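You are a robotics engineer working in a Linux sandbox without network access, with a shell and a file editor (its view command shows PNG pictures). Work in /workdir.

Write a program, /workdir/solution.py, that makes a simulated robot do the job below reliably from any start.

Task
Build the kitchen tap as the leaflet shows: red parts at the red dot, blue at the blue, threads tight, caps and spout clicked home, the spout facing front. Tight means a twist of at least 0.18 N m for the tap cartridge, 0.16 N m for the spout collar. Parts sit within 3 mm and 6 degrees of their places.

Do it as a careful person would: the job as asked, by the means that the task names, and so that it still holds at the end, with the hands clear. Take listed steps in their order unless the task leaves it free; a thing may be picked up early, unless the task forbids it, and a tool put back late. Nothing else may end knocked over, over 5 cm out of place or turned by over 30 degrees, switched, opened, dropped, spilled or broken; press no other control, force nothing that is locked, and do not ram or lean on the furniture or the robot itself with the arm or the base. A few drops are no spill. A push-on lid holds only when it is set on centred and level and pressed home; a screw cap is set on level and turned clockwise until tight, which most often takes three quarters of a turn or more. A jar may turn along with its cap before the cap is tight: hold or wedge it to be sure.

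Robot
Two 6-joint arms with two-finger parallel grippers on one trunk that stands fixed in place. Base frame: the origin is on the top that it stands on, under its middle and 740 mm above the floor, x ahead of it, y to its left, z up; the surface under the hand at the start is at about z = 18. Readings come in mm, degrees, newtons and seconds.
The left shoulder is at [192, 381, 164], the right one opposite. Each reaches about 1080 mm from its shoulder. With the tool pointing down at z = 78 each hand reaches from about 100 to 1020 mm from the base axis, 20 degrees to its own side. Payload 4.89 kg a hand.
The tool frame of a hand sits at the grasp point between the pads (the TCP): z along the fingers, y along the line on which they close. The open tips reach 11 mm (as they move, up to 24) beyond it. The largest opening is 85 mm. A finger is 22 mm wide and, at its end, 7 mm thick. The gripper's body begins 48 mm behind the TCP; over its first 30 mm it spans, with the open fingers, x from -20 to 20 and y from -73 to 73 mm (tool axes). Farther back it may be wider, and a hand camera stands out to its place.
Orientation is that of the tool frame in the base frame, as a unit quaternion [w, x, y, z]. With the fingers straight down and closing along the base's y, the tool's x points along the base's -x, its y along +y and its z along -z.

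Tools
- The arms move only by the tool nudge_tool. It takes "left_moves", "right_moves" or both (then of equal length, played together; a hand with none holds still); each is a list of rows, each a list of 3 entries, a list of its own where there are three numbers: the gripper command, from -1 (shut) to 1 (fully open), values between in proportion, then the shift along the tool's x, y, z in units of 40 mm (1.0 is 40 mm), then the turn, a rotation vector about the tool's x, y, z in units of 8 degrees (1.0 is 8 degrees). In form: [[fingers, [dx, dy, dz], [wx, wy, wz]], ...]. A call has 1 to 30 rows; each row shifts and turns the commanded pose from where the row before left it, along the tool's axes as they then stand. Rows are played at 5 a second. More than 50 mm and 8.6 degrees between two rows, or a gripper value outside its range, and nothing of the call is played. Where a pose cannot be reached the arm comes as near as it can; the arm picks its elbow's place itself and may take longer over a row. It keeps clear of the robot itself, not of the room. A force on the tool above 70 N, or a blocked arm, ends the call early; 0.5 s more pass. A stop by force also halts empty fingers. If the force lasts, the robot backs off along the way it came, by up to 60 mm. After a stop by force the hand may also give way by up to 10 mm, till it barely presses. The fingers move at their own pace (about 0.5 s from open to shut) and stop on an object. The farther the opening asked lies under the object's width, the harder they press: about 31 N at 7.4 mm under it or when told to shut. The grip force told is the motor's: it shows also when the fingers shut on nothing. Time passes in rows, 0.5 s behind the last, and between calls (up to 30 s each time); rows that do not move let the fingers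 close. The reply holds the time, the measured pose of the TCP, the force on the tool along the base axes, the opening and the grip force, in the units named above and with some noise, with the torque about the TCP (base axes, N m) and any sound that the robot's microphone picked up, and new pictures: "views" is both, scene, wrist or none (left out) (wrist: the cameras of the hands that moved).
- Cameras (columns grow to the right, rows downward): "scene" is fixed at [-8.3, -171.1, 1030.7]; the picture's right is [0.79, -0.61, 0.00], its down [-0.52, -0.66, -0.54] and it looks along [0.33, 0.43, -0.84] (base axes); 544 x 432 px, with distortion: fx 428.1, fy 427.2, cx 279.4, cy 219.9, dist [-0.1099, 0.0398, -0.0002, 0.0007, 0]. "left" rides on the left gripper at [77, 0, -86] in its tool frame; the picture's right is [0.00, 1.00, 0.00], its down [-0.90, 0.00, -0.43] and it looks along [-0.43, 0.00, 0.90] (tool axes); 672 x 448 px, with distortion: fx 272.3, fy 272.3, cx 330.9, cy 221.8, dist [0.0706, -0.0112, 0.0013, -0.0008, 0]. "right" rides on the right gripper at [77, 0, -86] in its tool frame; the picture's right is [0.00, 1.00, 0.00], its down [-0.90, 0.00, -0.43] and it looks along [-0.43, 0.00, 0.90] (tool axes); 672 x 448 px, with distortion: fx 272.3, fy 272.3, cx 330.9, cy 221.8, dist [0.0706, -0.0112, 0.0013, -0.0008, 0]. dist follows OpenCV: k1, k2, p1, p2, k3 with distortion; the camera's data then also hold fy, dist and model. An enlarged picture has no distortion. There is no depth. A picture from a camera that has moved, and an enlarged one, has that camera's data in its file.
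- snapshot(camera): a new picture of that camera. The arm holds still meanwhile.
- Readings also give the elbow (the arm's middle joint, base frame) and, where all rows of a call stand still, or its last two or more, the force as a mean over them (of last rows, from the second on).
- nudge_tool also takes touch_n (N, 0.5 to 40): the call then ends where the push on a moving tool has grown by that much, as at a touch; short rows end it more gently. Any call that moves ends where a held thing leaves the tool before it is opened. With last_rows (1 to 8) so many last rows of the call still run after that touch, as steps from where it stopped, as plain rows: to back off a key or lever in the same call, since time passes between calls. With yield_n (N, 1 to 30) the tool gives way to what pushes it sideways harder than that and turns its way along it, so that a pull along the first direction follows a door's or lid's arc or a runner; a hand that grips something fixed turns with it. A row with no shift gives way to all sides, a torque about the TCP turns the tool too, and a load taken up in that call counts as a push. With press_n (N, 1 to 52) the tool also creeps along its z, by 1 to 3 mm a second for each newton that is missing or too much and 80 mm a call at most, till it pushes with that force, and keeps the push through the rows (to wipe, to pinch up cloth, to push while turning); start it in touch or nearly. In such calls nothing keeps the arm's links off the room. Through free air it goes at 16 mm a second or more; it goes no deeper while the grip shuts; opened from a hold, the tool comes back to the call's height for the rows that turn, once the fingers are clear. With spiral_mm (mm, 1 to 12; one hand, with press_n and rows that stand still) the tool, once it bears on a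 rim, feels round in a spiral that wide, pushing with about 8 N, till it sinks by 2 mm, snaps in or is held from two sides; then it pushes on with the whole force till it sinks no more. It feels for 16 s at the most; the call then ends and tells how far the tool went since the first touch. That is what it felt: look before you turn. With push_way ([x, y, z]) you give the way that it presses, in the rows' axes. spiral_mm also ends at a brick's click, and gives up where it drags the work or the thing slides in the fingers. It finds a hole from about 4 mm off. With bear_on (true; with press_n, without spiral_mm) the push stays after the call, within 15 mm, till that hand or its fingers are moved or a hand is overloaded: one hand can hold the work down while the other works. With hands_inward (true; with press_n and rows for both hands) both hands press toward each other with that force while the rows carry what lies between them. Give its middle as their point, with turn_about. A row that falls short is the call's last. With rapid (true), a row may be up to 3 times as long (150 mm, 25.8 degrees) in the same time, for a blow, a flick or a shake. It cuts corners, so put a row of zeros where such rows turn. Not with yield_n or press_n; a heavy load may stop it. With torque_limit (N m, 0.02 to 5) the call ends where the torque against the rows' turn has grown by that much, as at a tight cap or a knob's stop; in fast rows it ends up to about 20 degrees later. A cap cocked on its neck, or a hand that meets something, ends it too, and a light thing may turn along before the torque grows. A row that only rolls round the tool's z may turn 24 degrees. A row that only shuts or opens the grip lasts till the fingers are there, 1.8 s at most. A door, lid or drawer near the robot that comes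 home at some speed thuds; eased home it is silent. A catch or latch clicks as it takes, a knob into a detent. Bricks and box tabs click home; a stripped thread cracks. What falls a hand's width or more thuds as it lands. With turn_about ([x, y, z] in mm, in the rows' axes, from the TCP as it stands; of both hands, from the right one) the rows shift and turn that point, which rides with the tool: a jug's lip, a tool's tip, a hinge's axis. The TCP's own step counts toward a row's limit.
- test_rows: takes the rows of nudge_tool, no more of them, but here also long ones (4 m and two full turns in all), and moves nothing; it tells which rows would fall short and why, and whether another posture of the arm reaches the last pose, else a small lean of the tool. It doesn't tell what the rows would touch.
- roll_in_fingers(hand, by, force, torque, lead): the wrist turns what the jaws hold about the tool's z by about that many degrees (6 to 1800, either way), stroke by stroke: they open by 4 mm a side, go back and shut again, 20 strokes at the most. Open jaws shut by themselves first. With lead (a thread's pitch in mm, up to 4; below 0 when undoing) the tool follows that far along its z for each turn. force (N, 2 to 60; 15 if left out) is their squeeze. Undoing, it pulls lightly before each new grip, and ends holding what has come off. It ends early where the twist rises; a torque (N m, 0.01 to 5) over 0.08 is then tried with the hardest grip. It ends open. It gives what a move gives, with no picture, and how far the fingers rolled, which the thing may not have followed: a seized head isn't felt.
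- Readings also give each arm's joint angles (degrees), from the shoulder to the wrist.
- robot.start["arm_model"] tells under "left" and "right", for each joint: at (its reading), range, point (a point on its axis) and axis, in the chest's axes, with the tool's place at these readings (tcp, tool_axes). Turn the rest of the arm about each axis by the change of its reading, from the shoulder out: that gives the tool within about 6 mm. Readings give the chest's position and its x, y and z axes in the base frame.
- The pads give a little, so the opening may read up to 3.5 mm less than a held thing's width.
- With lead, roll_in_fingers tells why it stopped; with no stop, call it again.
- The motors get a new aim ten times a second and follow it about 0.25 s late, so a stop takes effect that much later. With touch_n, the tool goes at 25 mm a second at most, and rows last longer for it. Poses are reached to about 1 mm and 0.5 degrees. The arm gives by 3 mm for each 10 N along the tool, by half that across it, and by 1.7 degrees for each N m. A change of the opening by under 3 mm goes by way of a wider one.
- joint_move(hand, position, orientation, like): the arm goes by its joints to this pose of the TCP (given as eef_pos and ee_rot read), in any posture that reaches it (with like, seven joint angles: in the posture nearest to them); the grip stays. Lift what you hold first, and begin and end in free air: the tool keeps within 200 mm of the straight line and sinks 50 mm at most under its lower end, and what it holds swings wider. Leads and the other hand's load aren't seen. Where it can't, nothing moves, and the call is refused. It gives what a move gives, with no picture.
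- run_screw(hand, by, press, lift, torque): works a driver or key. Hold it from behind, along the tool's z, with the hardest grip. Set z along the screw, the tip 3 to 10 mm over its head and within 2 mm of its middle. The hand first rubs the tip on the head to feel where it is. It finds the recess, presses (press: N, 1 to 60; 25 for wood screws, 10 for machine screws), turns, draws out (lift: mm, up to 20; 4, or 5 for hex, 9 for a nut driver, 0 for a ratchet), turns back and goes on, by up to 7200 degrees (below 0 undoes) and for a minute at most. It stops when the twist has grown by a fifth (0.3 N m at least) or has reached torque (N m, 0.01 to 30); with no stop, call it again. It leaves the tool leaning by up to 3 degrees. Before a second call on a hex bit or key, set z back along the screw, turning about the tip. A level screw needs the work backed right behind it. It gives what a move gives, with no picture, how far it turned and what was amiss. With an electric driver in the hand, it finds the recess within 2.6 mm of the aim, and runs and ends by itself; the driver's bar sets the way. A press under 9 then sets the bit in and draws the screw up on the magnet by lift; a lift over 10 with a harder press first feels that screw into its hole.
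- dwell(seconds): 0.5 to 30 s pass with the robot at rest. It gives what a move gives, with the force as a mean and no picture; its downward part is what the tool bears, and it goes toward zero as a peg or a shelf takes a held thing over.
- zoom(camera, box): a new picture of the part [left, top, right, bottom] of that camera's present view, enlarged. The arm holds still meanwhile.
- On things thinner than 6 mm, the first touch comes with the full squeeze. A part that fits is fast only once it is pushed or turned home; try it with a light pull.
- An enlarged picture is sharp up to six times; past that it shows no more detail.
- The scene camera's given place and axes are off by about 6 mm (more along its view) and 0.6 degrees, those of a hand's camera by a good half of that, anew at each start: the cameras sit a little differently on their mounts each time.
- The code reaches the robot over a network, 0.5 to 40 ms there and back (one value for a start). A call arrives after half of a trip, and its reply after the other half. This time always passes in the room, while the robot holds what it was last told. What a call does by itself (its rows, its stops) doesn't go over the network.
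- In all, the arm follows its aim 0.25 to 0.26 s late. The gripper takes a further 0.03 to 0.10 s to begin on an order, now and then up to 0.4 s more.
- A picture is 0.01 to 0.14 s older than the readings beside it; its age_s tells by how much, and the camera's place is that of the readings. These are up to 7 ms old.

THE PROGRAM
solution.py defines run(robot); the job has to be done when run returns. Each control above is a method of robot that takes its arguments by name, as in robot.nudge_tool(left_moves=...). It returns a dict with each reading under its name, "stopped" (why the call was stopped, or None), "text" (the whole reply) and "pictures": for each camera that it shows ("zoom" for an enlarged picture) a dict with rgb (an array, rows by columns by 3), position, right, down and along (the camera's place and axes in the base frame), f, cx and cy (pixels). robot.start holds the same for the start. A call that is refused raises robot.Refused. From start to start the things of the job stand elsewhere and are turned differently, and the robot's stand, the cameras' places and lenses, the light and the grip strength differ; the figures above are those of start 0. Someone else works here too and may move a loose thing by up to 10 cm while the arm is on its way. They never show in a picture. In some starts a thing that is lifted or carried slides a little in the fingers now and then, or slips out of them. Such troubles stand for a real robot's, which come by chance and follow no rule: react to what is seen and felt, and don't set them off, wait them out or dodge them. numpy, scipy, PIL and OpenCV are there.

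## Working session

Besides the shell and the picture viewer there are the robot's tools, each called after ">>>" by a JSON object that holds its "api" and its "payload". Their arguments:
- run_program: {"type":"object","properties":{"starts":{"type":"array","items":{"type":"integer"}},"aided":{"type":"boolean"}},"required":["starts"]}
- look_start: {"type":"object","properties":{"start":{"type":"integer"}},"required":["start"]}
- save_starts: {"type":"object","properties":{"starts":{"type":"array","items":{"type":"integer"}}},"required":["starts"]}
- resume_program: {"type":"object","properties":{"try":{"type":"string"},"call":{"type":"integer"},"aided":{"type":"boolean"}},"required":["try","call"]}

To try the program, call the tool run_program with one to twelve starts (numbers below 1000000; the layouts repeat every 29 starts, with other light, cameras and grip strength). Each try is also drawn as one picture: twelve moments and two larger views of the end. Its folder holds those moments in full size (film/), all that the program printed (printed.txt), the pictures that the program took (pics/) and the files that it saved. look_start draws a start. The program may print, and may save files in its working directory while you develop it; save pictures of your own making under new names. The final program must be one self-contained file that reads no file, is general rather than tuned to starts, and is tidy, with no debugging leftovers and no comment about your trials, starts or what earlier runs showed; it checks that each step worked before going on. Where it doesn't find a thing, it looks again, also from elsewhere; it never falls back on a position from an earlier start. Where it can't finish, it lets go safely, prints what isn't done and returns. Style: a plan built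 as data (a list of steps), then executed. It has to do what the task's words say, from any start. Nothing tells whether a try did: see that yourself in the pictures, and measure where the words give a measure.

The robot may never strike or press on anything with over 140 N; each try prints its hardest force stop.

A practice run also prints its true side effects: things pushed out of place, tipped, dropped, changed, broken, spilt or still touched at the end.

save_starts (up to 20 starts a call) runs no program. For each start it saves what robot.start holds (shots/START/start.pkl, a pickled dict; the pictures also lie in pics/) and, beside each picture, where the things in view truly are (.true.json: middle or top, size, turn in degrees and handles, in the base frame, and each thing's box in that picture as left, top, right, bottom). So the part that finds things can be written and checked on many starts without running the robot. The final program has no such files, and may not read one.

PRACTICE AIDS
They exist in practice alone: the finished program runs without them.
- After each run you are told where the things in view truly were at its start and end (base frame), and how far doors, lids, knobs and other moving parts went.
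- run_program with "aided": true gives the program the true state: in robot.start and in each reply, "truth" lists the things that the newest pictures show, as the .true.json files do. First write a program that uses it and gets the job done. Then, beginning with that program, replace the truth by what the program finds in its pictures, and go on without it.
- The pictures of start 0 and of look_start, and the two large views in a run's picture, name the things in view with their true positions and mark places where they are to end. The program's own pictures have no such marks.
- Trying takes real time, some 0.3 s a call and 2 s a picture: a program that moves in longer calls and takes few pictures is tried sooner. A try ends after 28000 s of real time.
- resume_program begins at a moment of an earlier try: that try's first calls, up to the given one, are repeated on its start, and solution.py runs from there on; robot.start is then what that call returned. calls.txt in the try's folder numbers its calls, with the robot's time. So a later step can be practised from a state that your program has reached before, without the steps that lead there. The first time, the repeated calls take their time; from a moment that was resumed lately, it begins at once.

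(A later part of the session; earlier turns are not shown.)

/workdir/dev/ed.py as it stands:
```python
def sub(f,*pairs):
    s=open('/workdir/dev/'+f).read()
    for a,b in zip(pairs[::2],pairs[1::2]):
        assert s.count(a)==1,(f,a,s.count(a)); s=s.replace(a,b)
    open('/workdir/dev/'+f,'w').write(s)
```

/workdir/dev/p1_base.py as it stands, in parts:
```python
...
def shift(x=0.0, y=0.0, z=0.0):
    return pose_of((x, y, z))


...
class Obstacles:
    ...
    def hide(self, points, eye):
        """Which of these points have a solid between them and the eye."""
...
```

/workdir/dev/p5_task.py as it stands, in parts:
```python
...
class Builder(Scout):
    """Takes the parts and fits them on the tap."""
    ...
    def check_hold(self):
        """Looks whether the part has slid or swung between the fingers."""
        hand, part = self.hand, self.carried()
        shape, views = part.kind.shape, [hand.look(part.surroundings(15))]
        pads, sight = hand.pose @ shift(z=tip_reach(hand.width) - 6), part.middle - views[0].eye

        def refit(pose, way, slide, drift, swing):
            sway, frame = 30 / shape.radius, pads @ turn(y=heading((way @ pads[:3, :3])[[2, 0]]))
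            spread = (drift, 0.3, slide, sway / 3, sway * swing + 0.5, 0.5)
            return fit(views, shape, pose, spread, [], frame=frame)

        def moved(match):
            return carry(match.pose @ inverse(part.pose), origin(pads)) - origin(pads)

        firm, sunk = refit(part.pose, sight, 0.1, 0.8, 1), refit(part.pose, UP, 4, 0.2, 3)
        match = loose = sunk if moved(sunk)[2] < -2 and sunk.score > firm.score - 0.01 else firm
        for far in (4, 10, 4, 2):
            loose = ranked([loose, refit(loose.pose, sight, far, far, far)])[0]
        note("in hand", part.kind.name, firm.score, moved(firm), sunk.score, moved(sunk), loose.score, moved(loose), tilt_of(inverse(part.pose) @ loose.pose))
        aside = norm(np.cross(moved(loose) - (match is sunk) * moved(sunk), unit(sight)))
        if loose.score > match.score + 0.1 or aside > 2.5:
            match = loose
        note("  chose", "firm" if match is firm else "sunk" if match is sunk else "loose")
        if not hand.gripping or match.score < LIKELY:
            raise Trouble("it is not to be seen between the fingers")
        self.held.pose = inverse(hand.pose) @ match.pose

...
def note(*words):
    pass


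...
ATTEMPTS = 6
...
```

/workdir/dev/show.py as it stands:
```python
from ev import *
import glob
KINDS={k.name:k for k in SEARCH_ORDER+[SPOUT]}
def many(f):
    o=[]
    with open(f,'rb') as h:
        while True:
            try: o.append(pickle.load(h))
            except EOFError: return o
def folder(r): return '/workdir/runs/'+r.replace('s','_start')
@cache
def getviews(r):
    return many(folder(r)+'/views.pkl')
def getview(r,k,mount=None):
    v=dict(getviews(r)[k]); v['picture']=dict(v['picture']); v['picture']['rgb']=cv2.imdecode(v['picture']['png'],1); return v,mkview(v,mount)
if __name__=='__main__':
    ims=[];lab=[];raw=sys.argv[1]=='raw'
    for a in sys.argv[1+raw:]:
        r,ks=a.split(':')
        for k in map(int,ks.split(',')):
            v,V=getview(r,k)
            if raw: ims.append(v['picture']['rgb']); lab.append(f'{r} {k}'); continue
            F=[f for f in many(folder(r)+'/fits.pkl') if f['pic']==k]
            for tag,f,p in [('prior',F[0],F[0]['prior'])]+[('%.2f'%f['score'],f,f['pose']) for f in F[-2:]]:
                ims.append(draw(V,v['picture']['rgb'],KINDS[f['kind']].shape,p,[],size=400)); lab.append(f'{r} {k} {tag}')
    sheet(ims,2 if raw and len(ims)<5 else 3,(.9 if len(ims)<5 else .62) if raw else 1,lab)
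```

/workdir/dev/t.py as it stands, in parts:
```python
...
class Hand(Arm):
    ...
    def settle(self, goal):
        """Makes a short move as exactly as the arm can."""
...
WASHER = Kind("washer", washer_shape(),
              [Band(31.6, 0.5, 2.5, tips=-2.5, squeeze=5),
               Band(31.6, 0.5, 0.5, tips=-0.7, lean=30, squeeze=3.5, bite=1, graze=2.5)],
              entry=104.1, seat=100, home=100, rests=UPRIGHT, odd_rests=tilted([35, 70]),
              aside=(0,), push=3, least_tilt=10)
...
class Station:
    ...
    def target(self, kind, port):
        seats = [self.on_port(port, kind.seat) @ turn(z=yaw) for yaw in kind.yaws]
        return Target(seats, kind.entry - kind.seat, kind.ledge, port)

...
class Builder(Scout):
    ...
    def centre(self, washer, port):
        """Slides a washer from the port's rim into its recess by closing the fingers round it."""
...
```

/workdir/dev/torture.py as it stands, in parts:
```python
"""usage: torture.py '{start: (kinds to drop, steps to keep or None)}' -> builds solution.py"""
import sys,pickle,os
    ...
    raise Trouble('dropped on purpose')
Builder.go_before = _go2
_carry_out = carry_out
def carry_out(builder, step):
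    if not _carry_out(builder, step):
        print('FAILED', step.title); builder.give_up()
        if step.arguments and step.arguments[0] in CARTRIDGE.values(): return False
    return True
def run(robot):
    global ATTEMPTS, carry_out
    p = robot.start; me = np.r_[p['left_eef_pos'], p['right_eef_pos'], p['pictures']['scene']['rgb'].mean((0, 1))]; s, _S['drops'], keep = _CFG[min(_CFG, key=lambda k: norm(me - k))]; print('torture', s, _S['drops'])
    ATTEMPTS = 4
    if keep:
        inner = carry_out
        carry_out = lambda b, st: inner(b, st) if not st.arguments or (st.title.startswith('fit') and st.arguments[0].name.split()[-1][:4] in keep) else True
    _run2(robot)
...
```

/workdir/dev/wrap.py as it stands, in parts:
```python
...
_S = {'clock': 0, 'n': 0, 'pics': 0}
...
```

View /workdir/dev/v.png

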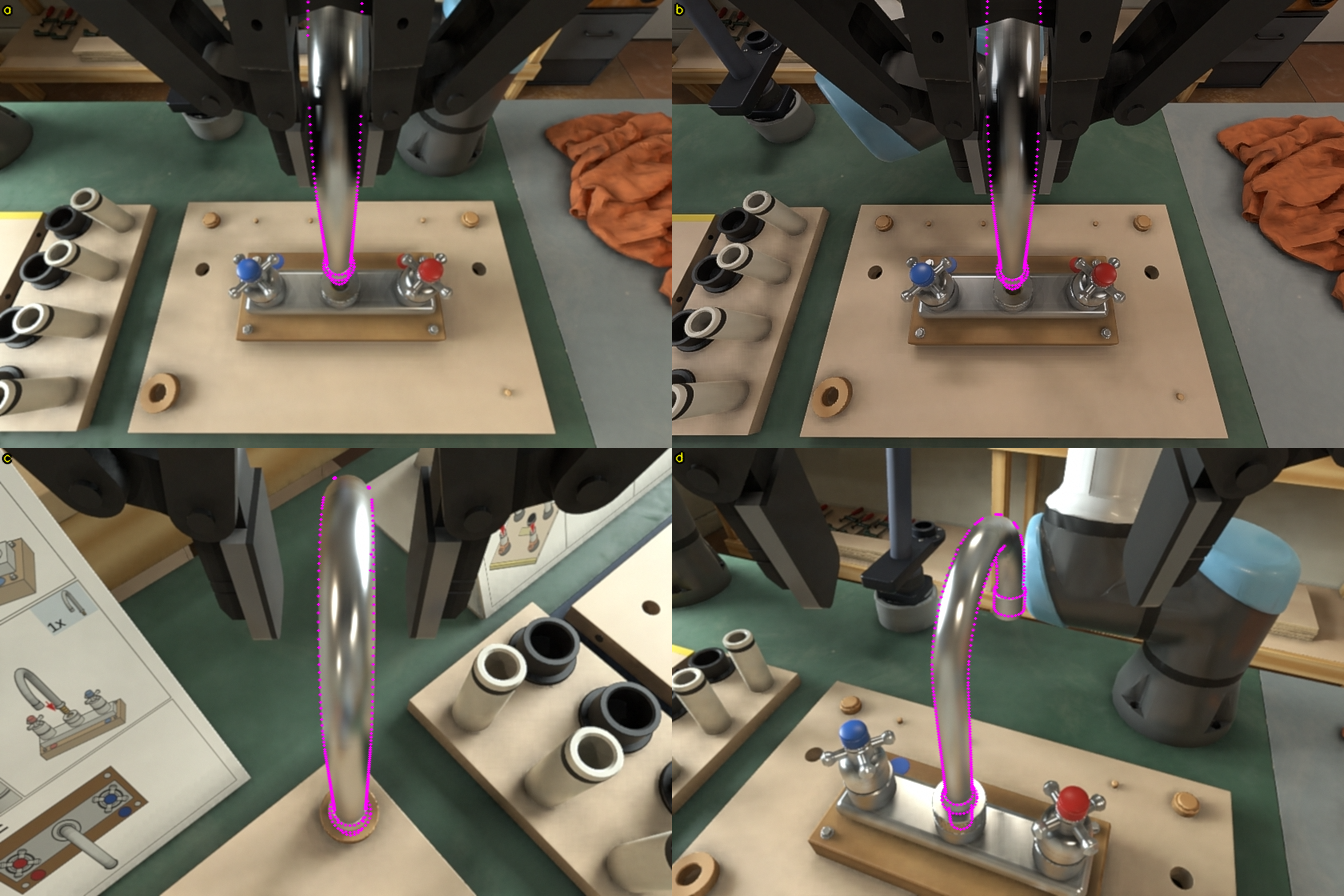

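```bash
cd /workdir/dev; python3 - <<'E'
from ed import sub
sub('p5_task.py','''        match = loose = sunk if moved(sunk)[2] < -2 and sunk.score > firm.score - 0.01 else firm
''','''        has_sunk = -moved(sunk)[2] > max(2, shape.radius / 20) and sunk.score > firm.score - 0.01
        match = loose = sunk if has_sunk else firm
''','(match is sunk) * moved(sunk)','has_sunk * moved(sunk)')
sub('torture.py','''Builder.go_before = _go2
''','''Builder.go_before = _go2
_bring = Builder.bring_over
def _bring2(self):
    tool = _bring(self); hit = [d for d in _S['drops'] if self.held.kind is WASHER and d[0] == 'skew' + (self.held.target.port or ' ')[0]]
    if hit:
        _S['drops'].remove(hit[0]); note('SKEW', hit[0]); self.hand.settle(shift(*hit[0][1:]) @ self.hand.aim)
    return tool
Builder.bring_over = _bring2
''',"    ATTEMPTS = 4\n","    ATTEMPTS = 3 if keep and 'spou' in keep else 4\n")
E
python3 torture.py "{0:([('collm',.3,0),('spoum',.15,0)],['coll','spou']), 1:([('collm',.4,70),('spoum',.3,0)],['coll','spou']), 7:([('collm',.5,40),('spoum',.5,0)],['coll','spou']), 12:([('collm',.7,0),('spoum',.4,0)],['coll','spou']),
3:([('skewr',3,0),('skewb',-4,4),('cartr',.3,0),('cartb',.3,0)],['wash','cart']), 5:([('skewr',0,-7),('skewb',2,2),('cartr',.2,0),('cartb',.25,0)],['wash','cart']), 21:([('washr',.15,0),('cartr',.5,0),('cartb',.5,0)],['wash','cart']), 8:([('washr',.3,0),('cartr',.35,0),('cartb',.15,0)],['wash','cart']),
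16:([('shror',.3,0),('handr',.3,0),('capr',.3,0),('capb',.5,0)],['cart','shro','hand','cap']), 18:([('shrob',.4,60),('handb',.4,60),('capb',.3,60)],['cart','shro','hand','cap']), 25:([('shror',.6,0),('handb',.6,0),('capr',.6,0)],['cart','shro','hand','cap']), 27:([('shrob',.3,80),('handr',.3,80),('capr',.4,40)],['cart','shro','hand','cap'])}"
```

```text
(no output)
```

>>> {"api": "run_program", "payload": {"starts": [0,1,7,12,3,5,21,8], "aided": true}}

```text
start 0: the program crashed; ended at 1926 s after 783 calls; force stops 0; side effects: none; picture: runs/024_start0/film.png
truly, at the start (base frame, mm): fibre washer middle [233.0, 435.0, 37.0], turned -90.0 degrees; valve shroud middle [452.0, 288.0, 39.0], turned 159.0 degrees; cross handle middle [427.0, 418.0, 34.0], turned 19.0 degrees; fibre washer middle [233.0, 45.0, 37.0], turned -90.0 degrees; valve shroud middle [426.0, 181.0, 39.0], turned -15.0 degrees; cross handle middle [251.0, 167.0, 34.0], turned 88.0 degrees; tap cartridge middle [138.0, 273.0, 38.0], turned 28.0 degrees; index cap middle [249.0, 317.0, 34.0], turned 86.0 degrees; tap cartridge middle [222.0, -16.0, 38.0], turned 97.0 degrees; index cap middle [219.0, 70.0, 34.0], turned -177.0 degrees; spout collar middle [246.0, 267.0, 35.0], turned 8.0 degrees; tap spout middle [506.0, -11.0, 119.0], turned 50.0 degrees; orange t-shirt middle [171.0, 755.0, 19.0], its own corners (two of the hem, then the upper outer ends) [[242.0, 801.0, 2.0], [261.0, 790.0, 2.0], [208.0, 705.0, 1.0], [234.0, 707.0, 2.0]], the middle of its top edge [75.0, 744.0, 21.0], 23% lying open; leg tube middle [383.0, -95.0, 58.0], turned -90.0 degrees; leg tube middle [458.0, -95.0, 58.0], turned -90.0 degrees; leg tube middle [308.0, -95.0, 58.0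], turned -90.0 degrees
truly, at the end (base frame, mm): fibre washer middle [233.0, 435.0, 37.0], turned -90.0 degrees; valve shroud middle [452.0, 288.0, 39.0], turned 159.0 degrees; cross handle middle [427.0, 418.0, 34.0], turned 19.0 degrees; fibre washer middle [233.0, 45.0, 37.0], turned -90.0 degrees; valve shroud middle [426.0, 181.0, 39.0], turned -15.0 degrees; cross handle middle [251.0, 167.0, 34.0], turned 88.0 degrees; tap cartridge middle [138.0, 273.0, 38.0], turned 28.0 degrees; index cap middle [249.0, 317.0, 34.0], turned 86.0 degrees; tap cartridge middle [222.0, -16.0, 38.0], turned 97.0 degrees; index cap middle [219.0, 70.0, 34.0], turned -177.0 degrees; spout collar middle [348.0, 240.0, 103.0], turned 8.0 degrees; tap spout middle [705.0, -194.0, 66.0], turned -38.0 degrees; leg tube middle [308.0, -95.0, 58.0], turned -90.0 degrees; leg tube middle [383.0, -95.0, 58.0], turned -90.0 degrees; leg tube middle [233.0, -95.0, 58.0], turned -90.0 degrees; leg tube middle [458.0, -95.0, 58.0], turned -90.0 degrees
 "solution.py", line 2039, in run
    _run2(robot)
    ~~~~~^^^^^^^
  File "solution.py", line 2000, in run
    try: _run(robot)
         ~~~~^^^^^^^
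  File "solution.py", line 1955, in run
    if not carry_out(builder, step):
           ~~~~~~~~~^^^^^^^^^^^^^^^
  File "solution.py", line 2038, in <lambda>
    carry_out = lambda b, st: inner(b, st) if not st.arguments or (st.title.startswith('fit') and st.arguments[0].name.split()[-1][:4] in keep) else True
                              ~~~~~^^^^^^^
  File "solution.py", line 2028, in carry_out
    if not _carry_out(builder, step):
           ~~~~~~~~~~^^^^^^^^^^^^^^^
  File "solution.py", line 1944, in carry_out
    action(builder, *step.arguments)
    ~~~~~~^^^^^^^^^^^^^^^^^^^^^^^^^^
  File "solution.py", line 1822, in set_on
    self.take(kind, origin(target.seats[0]), target)
    ~~~~~~~~~^^^^^^^^^^^^^^^^^^^^^^^^^^^^^^^^^^^^^^^
  File "solution.py", line 1663, in take
    part, views = self.find(kind, near)
                  ~~~~~~~~~^^^^^^^^^^^^
  File "solution.py", line 1551, in find
    for part in self.candidates(kind, near):
                ~~~~~~~~~~~~~~~^^^^^^^^^^^^
  File "solution.py", line 1542, in candidates
    for match in self.suspects(kind, views):
                 ~~~~~~~~~~~~~^^^^^^^^^^^^^
  File "solution.py", line 1531, in suspects
    yield self.trace_spout(place)
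          ~~~~~~~~~~~~~~~~^^^^^^^
  File "solution.py", line 1521, in trace_spout
    stem = fit_any(views, STEM, guesses, (3, 3, 3), blockers)
  File "solution.py", line 596, in fit_any
    scores = sum(view.likeness(shape, poses, blockers) for view in views)
  File "solution.py", line 596, in <genexpr>
    scores = sum(view.likeness(shape, poses, blockers) for view in views)
                 ~~~~~~~~~~~~~^^^^^^^^^^^^^^^^^^^^^^^^
  File "solution.py", line 521, in likeness
    sketch = self.sketch(shape, poses.mean(0), blockers, detail=8)
  File "solution.py", line 499, in sketch
    hidden = Obstacles(blockers + self.arm_solids).hide(points, self.eye)
  File "solution.py", line 154, in hide
    near = self.distances(line) < norm(points - middle, axis=1).max()
                                  ~~~~~~~~~~~~~~~~~~~~~~~~~~~~~~~~~^^
    return umr_maximum(a, axis, None, out, keepdims, initial, where)
ValueError: zero-size array to reduction operation maximum which has no identity

start 1: the program ran to its end; ended at 1319 s after 457 calls; force stops 0; side effects: none; picture: runs/024_start1/film.png
truly, at the start (base frame, mm): fibre washer middle [233.0, 635.0, 37.0], turned -90.0 degrees; valve shroud middle [433.0, 301.0, 39.0], turned 43.0 degrees; cross handle middle [430.0, 635.0, 34.0], turned -67.0 degrees; fibre washer middle [233.0, 245.0, 37.0], turned -90.0 degrees; valve shroud middle [443.0, 544.0, 39.0], turned 49.0 degrees; cross handle middle [222.0, 362.0, 34.0], turned -47.0 degrees; tap cartridge middle [123.0, 642.0, 12.0], turned -87.0 degrees; index cap middle [262.0, 489.0, 34.0], turned 74.0 degrees; tap cartridge middle [393.0, 159.0, 38.0], turned 124.0 degrees; index cap middle [242.0, 284.0, 34.0], turned -32.0 degrees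; spout collar middle [452.0, 378.0, 35.0], turned 62.0 degrees; tap spout middle [506.0, 189.0, 119.0], turned 50.0 degrees; leg tube middle [383.0, 105.0, 58.0], turned -90.0 degrees; leg tube middle [458.0, 105.0, 58.0], turned -90.0 degrees; leg tube middle [308.0, 105.0, 58.0], turned -90.0 degrees; leg socket middle [383.0, 25.0, 24.0], turned -90.0 degrees
truly, at the end (base frame, mm): fibre washer middle [233.0, 635.0, 37.0], turned -90.0 degrees; valve shroud middle [433.0, 302.0, 39.0], turned 42.0 degrees; cross handle middle [430.0, 635.0, 34.0], turned -67.0 degrees; fibre washer middle [233.0, 245.0, 37.0], turned -90.0 degrees; valve shroud middle [443.0, 544.0, 39.0], turned 49.0 degrees; cross handle middle [222.0, 362.0, 34.0], turned -47.0 degrees; tap cartridge middle [123.0, 642.0, 12.0], turned -87.0 degrees; index cap middle [262.0, 489.0, 34.0], turned 74.0 degrees; tap cartridge middle [393.0, 159.0, 38.0], turned 124.0 degrees; index cap middle [242.0, 284.0, 34.0], turned -32.0 degrees; spout collar middle [348.0, 440.0, 103.0], turned 57.0 degrees; tap spout middle [467.0, 297.0, 53.0], turned 2.0 degrees; cabinet knob middle [822.0, 895.0, 134.0], turned -86.0 degrees; cabinet knob middle [820.0, 941.0, 134.0], turned -90.0 degrees; battery charger middle [930.0, 800.0, 143.0], turned 90.0 degrees
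truly, parts that move: glue gun switch turns from 0 (shut) to 90 (open) degrees: 0 at the start, 0 to 0 on the way, 0 at the end
torture 1 [('collm', 0.4, 70), ('spoum', 0.3, 0)]
Attempt 1 to fit the collar at the middle port: dropped on purpose
Attempt 1 to fit the spout at the middle port: dropped on purpose
Attempt 2 to fit the spout at the middle port: the camera cannot be brought to see the place
Attempt 3 to fit the spout at the middle port: the arm did not get there
FAILED fit the spout at the middle port
Attempt 1 to take the hand away: the camera cannot be brought to see the place
Attempt 2 to take the hand away: the camera cannot be brought to see the place
Attempt 3 to take the hand away: the camera cannot be brought to see the place
FAILED take the hand away
The tap is built.
clock 1319.3 calls 457 pics 131 cpu 532

start 7: the program ran to its end; ended at 589 s after 234 calls; force stops 0; side effects: legs tube tipped; legs tube tipped; legs tube was pushed out of place; legs tube was pushed out of place; picture: runs/024_start7/film.png
truly, at the start (base frame, mm): fibre washer middle [233.0, 385.0, 37.0], turned -90.0 degrees; valve shroud middle [295.0, 382.0, 39.0], turned 22.0 degrees; cross handle middle [434.0, 343.0, 34.0], turned -134.0 degrees; fibre washer middle [233.0, -5.0, 37.0], turned -90.0 degrees; valve shroud middle [361.0, 14.0, 39.0], turned -164.0 degrees; cross handle middle [229.0, 159.0, 34.0], turned -49.0 degrees; tap cartridge middle [342.0, 461.0, 38.0], turned -40.0 degrees; index cap middle [237.0, 326.0, 37.0], turned 63.0 degrees; tap cartridge middle [291.0, -90.0, 38.0], turned 30.0 degrees; index cap middle [258.0, 22.0, 34.0], turned 172.0 degrees; spout collar middle [244.0, 261.0, 35.0], turned -85.0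 degrees; tap spout middle [506.0, -61.0, 119.0], turned 50.0 degrees; leg tube middle [383.0, -145.0, 58.0], turned -90.0 degrees; leg tube middle [458.0, -145.0, 58.0], turned -90.0 degrees; leg tube middle [308.0, -145.0, 58.0], turned -90.0 degrees; tap leaflet middle [609.0, 231.0, 133.0], turned -91.0 degrees
truly, at the end (base frame, mm): fibre washer middle [233.0, 385.0, 37.0], turned -90.0 degrees; valve shroud middle [295.0, 382.0, 39.0], turned 22.0 degrees; cross handle middle [434.0, 343.0, 34.0], turned -134.0 degrees; cross handle middle [229.0, 159.0, 34.0], turned -49.0 degrees; tap cartridge middle [342.0, 461.0, 38.0], turned -40.0 degrees; index cap middle [237.0, 326.0, 37.0], turned 63.0 degrees; spout collar middle [348.0, 190.0, 103.0], turned -145.0 degrees; tap spout middle [449.0, -39.0, 27.0], turned -40.0 degrees
torture 7 [('collm', 0.5, 40), ('spoum', 0.5, 0)]
Attempt 1 to fit the collar at the middle port: dropped on purpose
Attempt 1 to fit the spout at the middle port: dropped on purpose
Attempt 2 to fit the spout at the middle port: there is no way to take it
Attempt 3 to fit the spout at the middle port: there is no way to take it
FAILED fit the spout at the middle port
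The tap is built.
clock 588.7 calls 234 pics 58 cpu 166

start 12: the program ran to its end; ended at 720 s after 1267 calls; force stops 0; side effects: legs tube tipped; legs tube tipped; legs tube was pushed out of place; legs tube was pushed out of place; picture: runs/024_start12/film.png
truly, at the start (base frame, mm): fibre washer middle [233.0, 435.0, 37.0], turned -90.0 degrees; valve shroud middle [428.0, 338.0, 39.0], turned -86.0 degrees; cross handle middle [418.0, 420.0, 34.0], turned 18.0 degrees; fibre washer middle [233.0, 45.0, 37.0], turned -90.0 degrees; valve shroud middle [250.0, 315.0, 39.0], turned 1.0 degrees; cross handle middle [236.0, 219.0, 34.0], turned -67.0 degrees; tap cartridge middle [391.0, 513.0, 38.0], turned 44.0 degrees; index cap middle [341.0, 398.0, 34.0], turned -85.0 degrees; tap cartridge middle [135.0, 83.0, 38.0], turned -142.0 degrees; index cap middle [231.0, 140.0, 34.0], turned -105.0 degrees; spout collar middle [452.0, 214.0, 35.0], turned 91.0 degrees; tap spout middle [506.0, -11.0, 119.0], turned 50.0 degrees; leg tube middle [383.0, -95.0, 58.0], turned -90.0 degrees; leg tube middle [308.0, -95.0, 58.0], turned -90.0 degrees; leg tube middle [458.0, -95.0, 58.0], turned -90.0 degrees; tap leaflet middle [612.0, 305.0, 133.0], turned -93.0 degrees
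truly, at the end (base frame, mm): fibre washer middle [233.0, 435.0, 37.0], turned -90.0 degrees; valve shroud middle [428.0, 338.0, 39.0], turned -86.0 degrees; cross handle middle [418.0, 420.0, 34.0], turned 18.0 degrees; fibre washer middle [233.0, 45.0, 37.0], turned -90.0 degrees; valve shroud middle [250.0, 315.0, 39.0], turned 1.0 degrees; cross handle middle [236.0, 219.0, 34.0], turned -67.0 degrees; tap cartridge middle [391.0, 513.0, 38.0], turned 44.0 degrees; index cap middle [341.0, 398.0, 34.0], turned -85.0 degrees; tap cartridge middle [135.0, 83.0, 38.0], turned -142.0 degrees; index cap middle [231.0, 140.0, 34.0], turned -105.0 degrees; spout collar middle [348.0, 240.0, 103.0], turned 88.0 degrees; tap spout middle [445.0, -148.0, 37.0], turned -53.0 degrees; leg socket middle [308.0, -175.0, 24.0], turned -90.0 degrees; leg tube middle [308.0, -95.0, 58.0], turned -90.0 degrees; leg socket middle [233.0, -175.0, 24.0], turned -90.0 degrees; leg tube middle [387.0, -135.0, 49.0], turned -79.0 degrees
torture 12 [('collm', 0.7, 0), ('spoum', 0.4, 0)]
Attempt 1 to fit the collar at the middle port: dropped on purpose
Attempt 1 to fit the spout at the middle port: dropped on purpose
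Attempt 2 to fit the spout at the middle port: the camera cannot be brought to see the place
Attempt 3 to fit the spout at the middle port: the arm did not get there
FAILED fit the spout at the middle port
Attempt 1 to take the hand away: the camera cannot be brought to see the place
Attempt 2 to take the hand away: the arm did not get there
Attempt 3 to take the hand away: the arm did not get there
FAILED take the hand away
The tap is built.
clock 719.7 calls 1267 pics 54 cpu 344

start 3: the program ran to its end; ended at 486 s after 268 calls; force stops 0; side effects: none; picture: runs/024_start3/film.png
truly, at the start (base frame, mm): fibre washer middle [233.0, 435.0, 37.0], turned -90.0 degrees; valve shroud middle [371.0, 414.0, 39.0], turned -79.0 degrees; cross handle middle [458.0, 435.0, 34.0], turned -70.0 degrees; fibre washer middle [233.0, 45.0, 37.0], turned -90.0 degrees; valve shroud middle [378.0, 60.0, 39.0], turned -115.0 degrees; cross handle middle [228.0, 220.0, 35.0], turned -82.0 degrees; tap cartridge middle [136.0, 262.0, 38.0], turned -48.0 degrees; index cap middle [261.0, 407.0, 34.0], turned 81.0 degrees; tap cartridge middle [202.0, -25.0, 38.0], turned -99.0 degrees; index cap middle [238.0, 91.0, 34.0], turned -85.0 degrees; spout collar middle [448.0, 315.0, 35.0], turned -138.0 degrees; tap spout middle [506.0, -11.0, 119.0], turned 50.0 degrees; orange t-shirt middle [171.0, 755.0, 19.0], its own corners (two of the hem, then the upper outer ends) [[242.0, 801.0, 2.0], [261.0, 790.0, 2.0], [208.0, 705.0, 1.0], [234.0, 707.0, 2.0]], the middle of its top edge [75.0, 744.0, 21.0], 23% lying open; leg tube middle [383.0, -95.0, 58.0], turned -90.0 degrees; leg tube middle [458.0, -95.0, 58.0], turned -90.0 degrees; leg tube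 middle [308.0, -95.0, 58.0], turned -90.0 degrees
truly, at the end (base frame, mm): fibre washer middle [349.0, 325.0, 102.0], turned 87.0 degrees; valve shroud middle [371.0, 414.0, 39.0], turned -79.0 degrees; cross handle middle [458.0, 435.0, 34.0], turned -70.0 degrees; fibre washer middle [348.0, 156.0, 102.0], turned -88.0 degrees; valve shroud middle [378.0, 60.0, 39.0], turned -115.0 degrees; cross handle middle [228.0, 220.0, 35.0], turned -82.0 degrees; tap cartridge middle [175.0, 318.0, 12.0], turned -27.0 degrees; index cap middle [261.0, 407.0, 34.0], turned 81.0 degrees; tap cartridge middle [202.0, -25.0, 38.0], turned -99.0 degrees; index cap middle [238.0, 91.0, 34.0], turned -85.0 degrees; spout collar middle [448.0, 315.0, 35.0], turned -138.0 degrees; tap spout middle [506.0, -11.0, 119.0], turned 50.0 degrees
torture 3 [('skewr', 3, 0), ('skewb', -4, 4), ('cartr', 0.3, 0), ('cartb', 0.3, 0)]
Attempt 1 to fit the washer at the red port: it does not sit right
Attempt 1 to fit the washer at the blue port: it does not sit right
Attempt 1 to fit the red cartridge at the red port: dropped on purpose
Attempt 2 to fit the red cartridge at the red port: stopped in row 8 (left hand): the held thing left the tool; the commanded pose is now the measured one
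Attempt 3 to fit the red cartridge at the red port: there is no way to take it
Attempt 4 to fit the red cartridge at the red port: there is no way to take it
FAILED fit the red cartridge at the red port
Not done: fit the red cartridge at the red port; fit the blue cartridge at the blue port; fit the shroud at the red port; fit the shroud at the blue port; fit the handle at the red port; fit the handle at the blue port; fit the red cap at the red port; fit the blue cap at the blue port; fit the collar at the middle port; fit the spout at the middle port; check the red handle; check the blue handle; take the hand away
clock 485.7 calls 268 pics 62 cpu 132

start 5: the program ran to its end; ended at 723 s after 322 calls; force stops 0; side effects: none; picture: runs/024_start5/film.png
truly, at the start (base frame, mm): fibre washer middle [233.0, 435.0, 37.0], turned -90.0 degrees; valve shroud middle [300.0, 422.0, 39.0], turned -121.0 degrees; cross handle middle [458.0, 435.0, 34.0], turned -70.0 degrees; fibre washer middle [233.0, 45.0, 37.0], turned -90.0 degrees; valve shroud middle [424.0, 327.0, 39.0], turned 73.0 degrees; cross handle middle [340.0, 60.0, 34.0], turned -56.0 degrees; tap cartridge middle [371.0, 499.0, 38.0], turned -115.0 degrees; index cap middle [256.0, 336.0, 34.0], turned -119.0 degrees; tap cartridge middle [162.0, 218.0, 38.0], turned 167.0 degrees; index cap middle [236.0, 124.0, 37.0], turned 91.0 degrees; spout collar middle [447.0, 120.0, 35.0], turned -36.0 degrees; tap spout middle [506.0, -11.0, 119.0], turned 50.0 degrees; leg tube middle [383.0, -95.0, 58.0], turned -90.0 degrees; leg tube middle [458.0, -95.0, 58.0], turned -90.0 degrees; leg tube middle [308.0, -95.0, 58.0], turned -90.0 degrees; tap leaflet middle [629.0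, 274.0, 133.0], turned -89.0 degrees
truly, at the end (base frame, mm): fibre washer middle [348.0, 324.0, 101.0], turned 86.0 degrees; valve shroud middle [300.0, 422.0, 39.0], turned -121.0 degrees; cross handle middle [458.0, 435.0, 34.0], turned -70.0 degrees; fibre washer middle [348.0, 155.0, 101.0], turned -91.0 degrees; valve shroud middle [424.0, 327.0, 39.0], turned 73.0 degrees; cross handle middle [340.0, 60.0, 34.0], turned -56.0 degrees; tap cartridge middle [348.0, 325.0, 121.0], turned 35.0 degrees; index cap middle [256.0, 336.0, 34.0], turned -119.0 degrees; tap cartridge middle [348.0, 155.0, 121.0], turned -166.0 degrees; index cap middle [236.0, 124.0, 37.0], turned 91.0 degrees; spout collar middle [447.0, 120.0, 35.0], turned -36.0 degrees; tap spout middle [506.0, -11.0, 119.0], turned 50.0 degrees
torture 5 [('skewr', 0, -7), ('skewb', 2, 2), ('cartr', 0.2, 0), ('cartb', 0.25, 0)]
Attempt 1 to fit the washer at the red port: it does not sit right
Attempt 1 to fit the washer at the blue port: it does not sit right
Attempt 1 to fit the red cartridge at the red port: dropped on purpose
Attempt 1 to fit the blue cartridge at the blue port: dropped on purpose
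The tap is built.
clock 723.4 calls 322 pics 62 cpu 94

start 21: the program ran to its end; ended at 701 s after 294 calls; force stops 0; side effects: none; picture: runs/024_start21/film.png
truly, at the start (base frame, mm): valve shroud middle [454.0, 232.0, 39.0], turned 64.0 degrees; cross handle middle [453.0, 394.0, 34.0], turned -97.0 degrees; fibre washer middle [233.0, 45.0, 37.0], turned -90.0 degrees; valve shroud middle [443.0, 140.0, 39.0], turned 70.0 degrees; cross handle middle [248.0, 205.0, 34.0], turned 18.0 degrees; tap cartridge middle [365.0, 514.0, 38.0], turned -176.0 degrees; tap cartridge middle [178.0, 117.0, 38.0], turned -30.0 degrees; index cap middle [271.0, 99.0, 34.0], turned -116.0 degrees; spout collar middle [337.0, 55.0, 35.0], turned -164.0 degrees; tap spout middle [506.0, -11.0, 119.0], turned 50.0 degrees; leg tube middle [383.0, -95.0, 58.0], turned -90.0 degrees; leg tube middle [458.0, -95.0, 58.0], turned -90.0 degrees; leg tube middle [308.0, -95.0, 58.0], turned -90.0 degrees; leg tube middle [233.0, -95.0, 58.0], turned -90.0 degrees; leg socket middle [383.0, -175.0, 24.0], turned -90.0 degrees; leg socket middle [458.0, -175.0, 24.0], turned -90.0 degrees
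truly, at the end (base frame, mm): valve shroud middle [454.0, 232.0, 39.0], turned 64.0 degrees; cross handle middle [453.0, 394.0, 34.0], turned -97.0 degrees; fibre washer middle [348.0, 154.0, 101.0], turned -90.0 degrees; valve shroud middle [443.0, 140.0, 39.0], turned 70.0 degrees; cross handle middle [248.0, 205.0, 34.0], turned 18.0 degrees; tap cartridge middle [348.0, 325.0, 121.0], turned 176.0 degrees; index cap middle [250.0, 469.0, 34.0], turned -107.0 degrees; tap cartridge middle [348.0, 155.0, 121.0], turned -74.0 degrees; index cap middle [271.0, 99.0, 34.0], turned -116.0 degrees; spout collar middle [337.0, 55.0, 35.0], turned -164.0 degrees; tap spout middle [506.0, -11.0, 119.0], turned 50.0 degrees
torture 21 [('washr', 0.15, 0), ('cartr', 0.5, 0), ('cartb', 0.5, 0)]
Attempt 1 to fit the washer at the red port: dropped on purpose
Attempt 1 to fit the red cartridge at the red port: dropped on purpose
Attempt 1 to fit the blue cartridge at the blue port: dropped on purpose
The tap is built.
clock 700.9 calls 294 pics 64 cpu 117

start 8: the program ran to its end; ended at 1163 s after 405 calls; force stops 0; side effects: none; picture: runs/024_start8/film.png
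truly, at the start (base frame, mm): fibre washer middle [233.0, 635.0, 37.0], turned -90.0 degrees; valve shroud middle [244.0, 409.0, 42.0], turned -115.0 degrees; cross handle middle [445.0, 627.0, 34.0], turned -83.0 degrees; fibre washer middle [233.0, 245.0, 37.0], turned -90.0 degrees; valve shroud middle [457.0, 338.0, 39.0], turned -119.0 degrees; cross handle middle [238.0, 530.0, 34.0], turned 84.0 degrees; tap cartridge middle [183.0, 684.0, 38.0], turned -3.0 degrees; index cap middle [230.0, 593.0, 34.0], turned -90.0 degrees; tap cartridge middle [182.0, 337.0, 38.0], turned 85.0 degrees; index cap middle [278.0, 279.0, 34.0], turned 14.0 degrees; spout collar middle [439.0, 416.0, 35.0], turned -43.0 degrees; tap spout middle [506.0, 189.0, 119.0], turned 50.0 degrees; leg tube middle [383.0, 105.0, 58.0], turned -90.0 degrees; leg tube middle [308.0, 105.0, 58.0], turned -90.0 degrees; leg tube middle [458.0, 105.0, 58.0], turned -90.0 degrees; leg tube middle [233.0, 105.0, 58.0], turned -90.0 degrees
truly, at the end (base frame, mm): fibre washer middle [193.0, 650.0, 15.0], turned -89.0 degrees; cross handle middle [445.0, 627.0, 34.0], turned -83.0 degrees; valve shroud middle [457.0, 338.0, 39.0], turned -119.0 degrees; cross handle middle [238.0, 530.0, 34.0], turned 84.0 degrees; tap cartridge middle [348.0, 525.0, 121.0], turned 152.0 degrees; index cap middle [230.0, 593.0, 34.0], turned -90.0 degrees; tap cartridge middle [124.0, 301.0, 12.0], turned 134.0 degrees; spout collar middle [439.0, 416.0, 35.0], turned -43.0 degrees; tap spout middle [506.0, 189.0, 119.0], turned 50.0 degrees; leg tube middle [233.0, 105.0, 58.0], turned -90.0 degrees; leg tube middle [308.0, 105.0, 58.0], turned -90.0 degrees; leg socket middle [233.0, 25.0, 24.0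], turned -90.0 degrees; leg tube middle [383.0, 105.0, 58.0], turned -90.0 degrees; leg socket middle [308.0, 25.0, 24.0], turned -90.0 degrees
torture 8 [('washr', 0.3, 0), ('cartr', 0.35, 0), ('cartb', 0.15, 0)]
Attempt 1 to fit the washer at the red port: dropped on purpose
Attempt 1 to fit the washer at the blue port: no washer is to be seen
Attempt 2 to fit the washer at the blue port: no washer is to be seen
Attempt 3 to fit the washer at the blue port: no washer is to be seen
Attempt 4 to fit the washer at the blue port: no washer is to be seen
FAILED fit the washer at the blue port
Attempt 1 to fit the red cartridge at the red port: dropped on purpose
Attempt 1 to fit the blue cartridge at the blue port: dropped on purpose
Attempt 2 to fit the blue cartridge at the blue port: there is no way to take it
Attempt 3 to fit the blue cartridge at the blue port: there is no way to take it
Attempt 4 to fit the blue cartridge at the blue port: there is no way to take it
FAILED fit the blue cartridge at the blue port
Not done: fit the blue cartridge at the blue port; fit the shroud at the red port; fit the shroud at the blue port; fit the handle at the red port; fit the handle at the blue port; fit the red cap at the red port; fit the blue cap at the blue port; fit the collar at the middle port; fit the spout at the middle port; check the red handle; check the blue handle; take the hand away
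clock 1163.5 calls 405 pics 125 cpu 813
```

```bash
cd /workdir/runs
for s in 1 12 7; do echo == $s; awk '/DROP spou/{f=1} f' 024_start$s/log.txt | grep -v -E "seen|from|==|examine" | cut -d' ' -f1,3- | uniq -f1 -c | cut -c5-150 | grep -v -E "(suspect|measure|study) spout 0.[0-2]|stem .* 0\.[0-2][0-9] " | head -22; done
```

```text
== 1
  1 125 p28 DROP spoum [500.35,295.15,255.17] 1.95
  1 126 p28 ['heard: thud']
  1 126 p28 TROUBLE dropped on purpose
  1 137 p31 spout 0.34 48.36
  1 151 p37 stem [389.41,121.15,35.0] 0.48 [375.11,107.77,29.51] [0.31,-0.77,-0.56]
  1 151 p37   suspect spout 0.32 [449.55,77.1,-28.32] 123.09
  1 166 p42 stem [392.73,161.1,10.0] 0.37 [404.27,166.64,3.05] [0.5,0.41,-0.77]
  1 166 p42   suspect spout 0.31 [473.92,147.77,-55.74] 143.51
  1 175 p45 study spout 0.30 0.08 [469.62,139.43,-46.48] 145.64
  1 175 p45 measure spout 0.30 [469.35,141.81,-46.87] 145.43 None
  1 181 p47 stem [392.44,263.46,75.0] 0.37 [390.59,279.51,72.99] [0.09,0.92,-0.39]
  1 181 p47   suspect spout 0.40 [397.52,333.97,-12.85] 111.52
  1 196 p52 stem [133.57,642.2,15.0] 0.53 [119.04,660.48,3.32] [-0.66,0.53,-0.53]
  1 196 p52   suspect spout 0.31 [54.07,650.26,-72.29] 118.39
  1 212 p57 stem [134.88,644.78,15.0] 0.50 [123.7,642.15,-2.48] [-0.67,-0.15,-0.73]
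  1 227 p62 stem [133.09,642.99,15.0] 0.47 [116.7,645.33,3.82] [-0.82,0.15,-0.55]
  1 227 p62   suspect spout 0.47 [41.4,598.45,-45.96] 123.83
  1 240 p66 spout 0.33 49.62
  1 254 p72 stem [377.28,164.17,40.0] 0.44 [391.79,158.95,22.69] [0.72,-0.18,-0.67]
  1 254 p72   suspect spout 0.47 [482.71,117.8,7.86] 133.27
  1 269 p77 stem [133.12,642.7,15.0] 0.52 [115.38,646.23,3.05] [-0.82,0.18,-0.54]
  1 269 p77   suspect spout 0.48 [82.34,679.77,-85.15] 122.82
== 12
  1 94 p19 DROP spoum [445.64,51.26,263.35] 1.38
  1 95 p19 ['heard: thud']
  1 95 p19 TROUBLE dropped on purpose
  1 106 p22 spout 0.17 -81.51
  1 120 p28 stem [361.35,169.49,26.0] 0.35 [356.25,182.87,31.51] [-0.58,0.1,0.81]
  1 120 p28   suspect spout 0.45 [323.86,253.32,89.07] 38.58
  1 135 p33 stem [134.46,83.23,15.0] 0.42 [123.04,69.7,0.61] [-0.55,-0.4,-0.73]
  1 135 p33   suspect spout 0.30 [109.38,-8.91,-51.96] 138.38
  1 151 p38 stem [356.82,305.83,20.0] 0.37 [365.88,297.21,31.86] [-0.25,-0.59,0.77]
  1 157 p40 stem [391.13,512.19,15.0] 0.50 [380.19,521.06,3.63] [-0.43,0.49,-0.76]
  1 157 p40   suspect spout 0.33 [299.5,522.1,-57.29] 139.65
  1 171 p44 spout 0.16 -82.58
  1 185 p50 stem [340.78,-223.39,20.0] 0.51 [336.91,-230.27,15.7] [0.02,-0.66,-0.75]
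  1 185 p50   suspect spout 0.44 [391.95,-299.75,-26.62] 139.38
  1 194 p53 study spout 0.38 0.02 [390.24,-302.01,-27.86] 139.40
  1 194 p53 measure spout 0.37 [391.04,-301.18,-27.45] 140.07 None
  1 197 p53 short left hand would fall short: row 1, 2, 3, 4, 5, 6, 7, 8, 9, 10, 11, 12, 13, 14, 15, 16, 17 (row 1: the arm would meet the other a
  1 198 p53 short left hand would fall short: row 2, 3 (row 2: the arm would meet the other arm; short by 8.0 mm and 0.0 degrees; another posture 
  1 199 p53 short left hand would fall short: row 2, 3, 4, 5, 6 (row 2: the arm would meet the other arm; short by 58.0 mm and 0.0 degrees; anothe
  1 200 p53 short left hand would fall short: row 2, 3, 4, 5, 6, 7, 8, 9 (row 2: the arm would meet the other arm; short by 54.0 mm and 0.0 degree
  1 201 p53 short left hand would fall short: row 2 (row 2: the arm would meet the other arm; short by 8.0 mm and 0.0 degrees; another posture of 
  1 202 p53 short left hand would fall short: row 2, 3, 4, 5 (row 2: the arm would meet the other arm; short by 58.0 mm and 0.0 degrees; another p
== 7
  1 161 p33 DROP spoum [405.35,36.69,267.11] 1.23
  1 162 p33 ['heard: thud']
  1 162 p33 TROUBLE dropped on purpose
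  1 172 p36 spout 0.23 82.00
  1 186 p42 stem [520.45,41.82,10.0] 0.62 [517.54,34.85,21.63] [-0.07,-0.99,0.14]
  1 186 p42   suspect spout 0.67 [456.05,-40.83,6.2] 82.51
  1 195 p45 study spout 0.58 0.27 [453.54,-38.72,12.44] 81.97
  1 195 p45 measure spout 0.52 [451.67,-37.97,17.28] 82.04 None
  1 195 p45 TROUBLE there is no way to take it
  1 206 p48 spout 0.24 78.45
  1 220 p54 stem [520.52,41.73,10.0] 0.64 [516.45,36.43,22.87] [-0.05,-0.99,0.11]
  1 220 p54   suspect spout 0.63 [545.29,-51.02,-17.75] 83.99
  1 229 p57 study spout 0.56 0.28 [536.87,-47.47,-13.92] 82.98
  1 229 p57 measure spout 0.56 [535.16,-47.67,-14.79] 82.86 None
  1 229 p57 TROUBLE there is no way to take it
```

```bash
cd /workdir/runs; for s in 1 12; do echo == $s; grep -m3 -E "did not get|cannot be brought" 024_start$s/log.txt | cut -c1-120; done; grep -m1 short 024_start12/log.txt | cut -c1-250; grep -E "^(18[6-9]|19[0-4]) " 024_start12/trace.txt | grep nudge | cut -c1-200; n=$(grep -m1 "did not get" 024_start12/log.txt | cut -d' ' -f1); grep "^$n " 024_start12/trace.txt | cut -c1-420; echo; grep -c short 024_start1/log.txt; n=$(grep -m1 "did not get" 024_start1/log.txt | cut -d' ' -f1); grep -B400 "^$n " 024_start1/trace.txt | grep -E "nudge" | tail -4 | cut -c1-420; tail -3 024_start1/trace.txt | cut -c1-300; cd ../dev; OMP_NUM_THREADS=1 python3 show.py raw 024s1:31,32 024s7:37,41,42 024s12:23 024s0:27 024s8:30,31
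```

```text
== 1
449 1280 p130 TROUBLE the camera cannot be brought to see the place
451 1297 p130 TROUBLE the arm did not get there
453 1299 p130 TROUBLE the camera cannot be brought to see the place
== 12
1146 552 p53 TROUBLE the camera cannot be brought to see the place
1148 688 p53 TROUBLE the arm did not get there
1260 690 p53 TROUBLE the camera cannot be brought to see the place
195 552 p53 short left hand would fall short: row 2, 6, 7, 8, 9 (row 2: the arm would meet the other arm; short by 8.0 mm and 0.0 degrees; no clear posture reaches the last pose from here; it does with the tool turned 
187 542.1 nudge_tool {'left_moves': 25} [429.1,-298.2,205.3] [0.7,-1.0,-0.2] [0.0,0.01,0.02] 84.9 0.0 [47.5,60.5,0.0,17.7,60.3,70.9,44.8] []
190 547.5 nudge_tool {'left_moves': 23} [455.8,-190.3,149.0] [0.5,0.2,-0.3] [0.0,0.0,-0.03] 84.9 0.1 [40.0,31.7,0.0,81.3,115.9,70.9,-79.5] []
193 552.0 nudge_tool {'left_moves': 19} [295.3,-217.9,149.5] [-0.3,-0.2,0.4] [0.02,0.02,0.0] 84.9 0.0 [60.7,23.5,0.0,98.2,139.5,96.3,19.6] []
1148 687.6 nudge_tool {'left_moves': 8} [295.8,-217.0,195.2] [0.6,-0.4,-0.3] [-0.02,0.01,0.0] 84.9 0.1 [60.6,20.4,0.0,95.1,133.3,96.2,19.5] []

3
444 1272.6 nudge_tool {'left_moves': 30} [430.9,826.5,250.7] [0.5,-0.2,0.2] [-0.02,0.01,0.01] 85.3 0.2 [-66.9,6.2,0.0,98.0,102.7,78.8,2.2] []
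445 1276.2 nudge_tool {'left_moves': 15} [639.6,841.1,206.6] [0.1,0.1,-0.5] [0.0,0.01,0.0] 85.3 0.2 [-53.2,26.2,0.0,81.9,114.2,71.3,-71.6] []
448 1280.1 nudge_tool {'left_moves': 16} [771.5,870.1,234.3] [0.3,-0.3,-0.6] [0.01,0.01,0.0] 85.3 0.0 [-42.3,58.6,0.0,17.3,72.7,87.2,-141.6] []
451 1297.0 nudge_tool {'left_moves': 8} [770.1,868.5,264.7] [-1.1,0.6,-0.3] [0.0,0.01,0.0] 85.3 0.1 [-42.3,63.7,0.0,2.4,63.2,87.2,-141.5] []
455 1312.1 dwell {'seconds': 1} [768.9,867.9,268.6] [-1.1,0.0,-0.1] [0.02,-0.01,0.02] 85.3 0.0 [-42.3,63.8,0.0,1.6,62.6,87.2,-141.6] []
456 1318.3 dwell {'seconds': 1} [768.9,867.9,268.6] [0.8,0.6,-0.3] [0.04,-0.02,0.02] 85.3 0.0 [-42.3,63.8,0.0,1.6,62.6,87.2,-141.6] []
457 1319.3 nudge_tool {'left_moves': 8} [768.0,866.2,277.8] [-0.3,-0.7,0.1] [0.04,0.02,0.02] 85.3 0.1 [-42.3,63.0,0.0,1.9,62.6,87.0,-141.6] []
```

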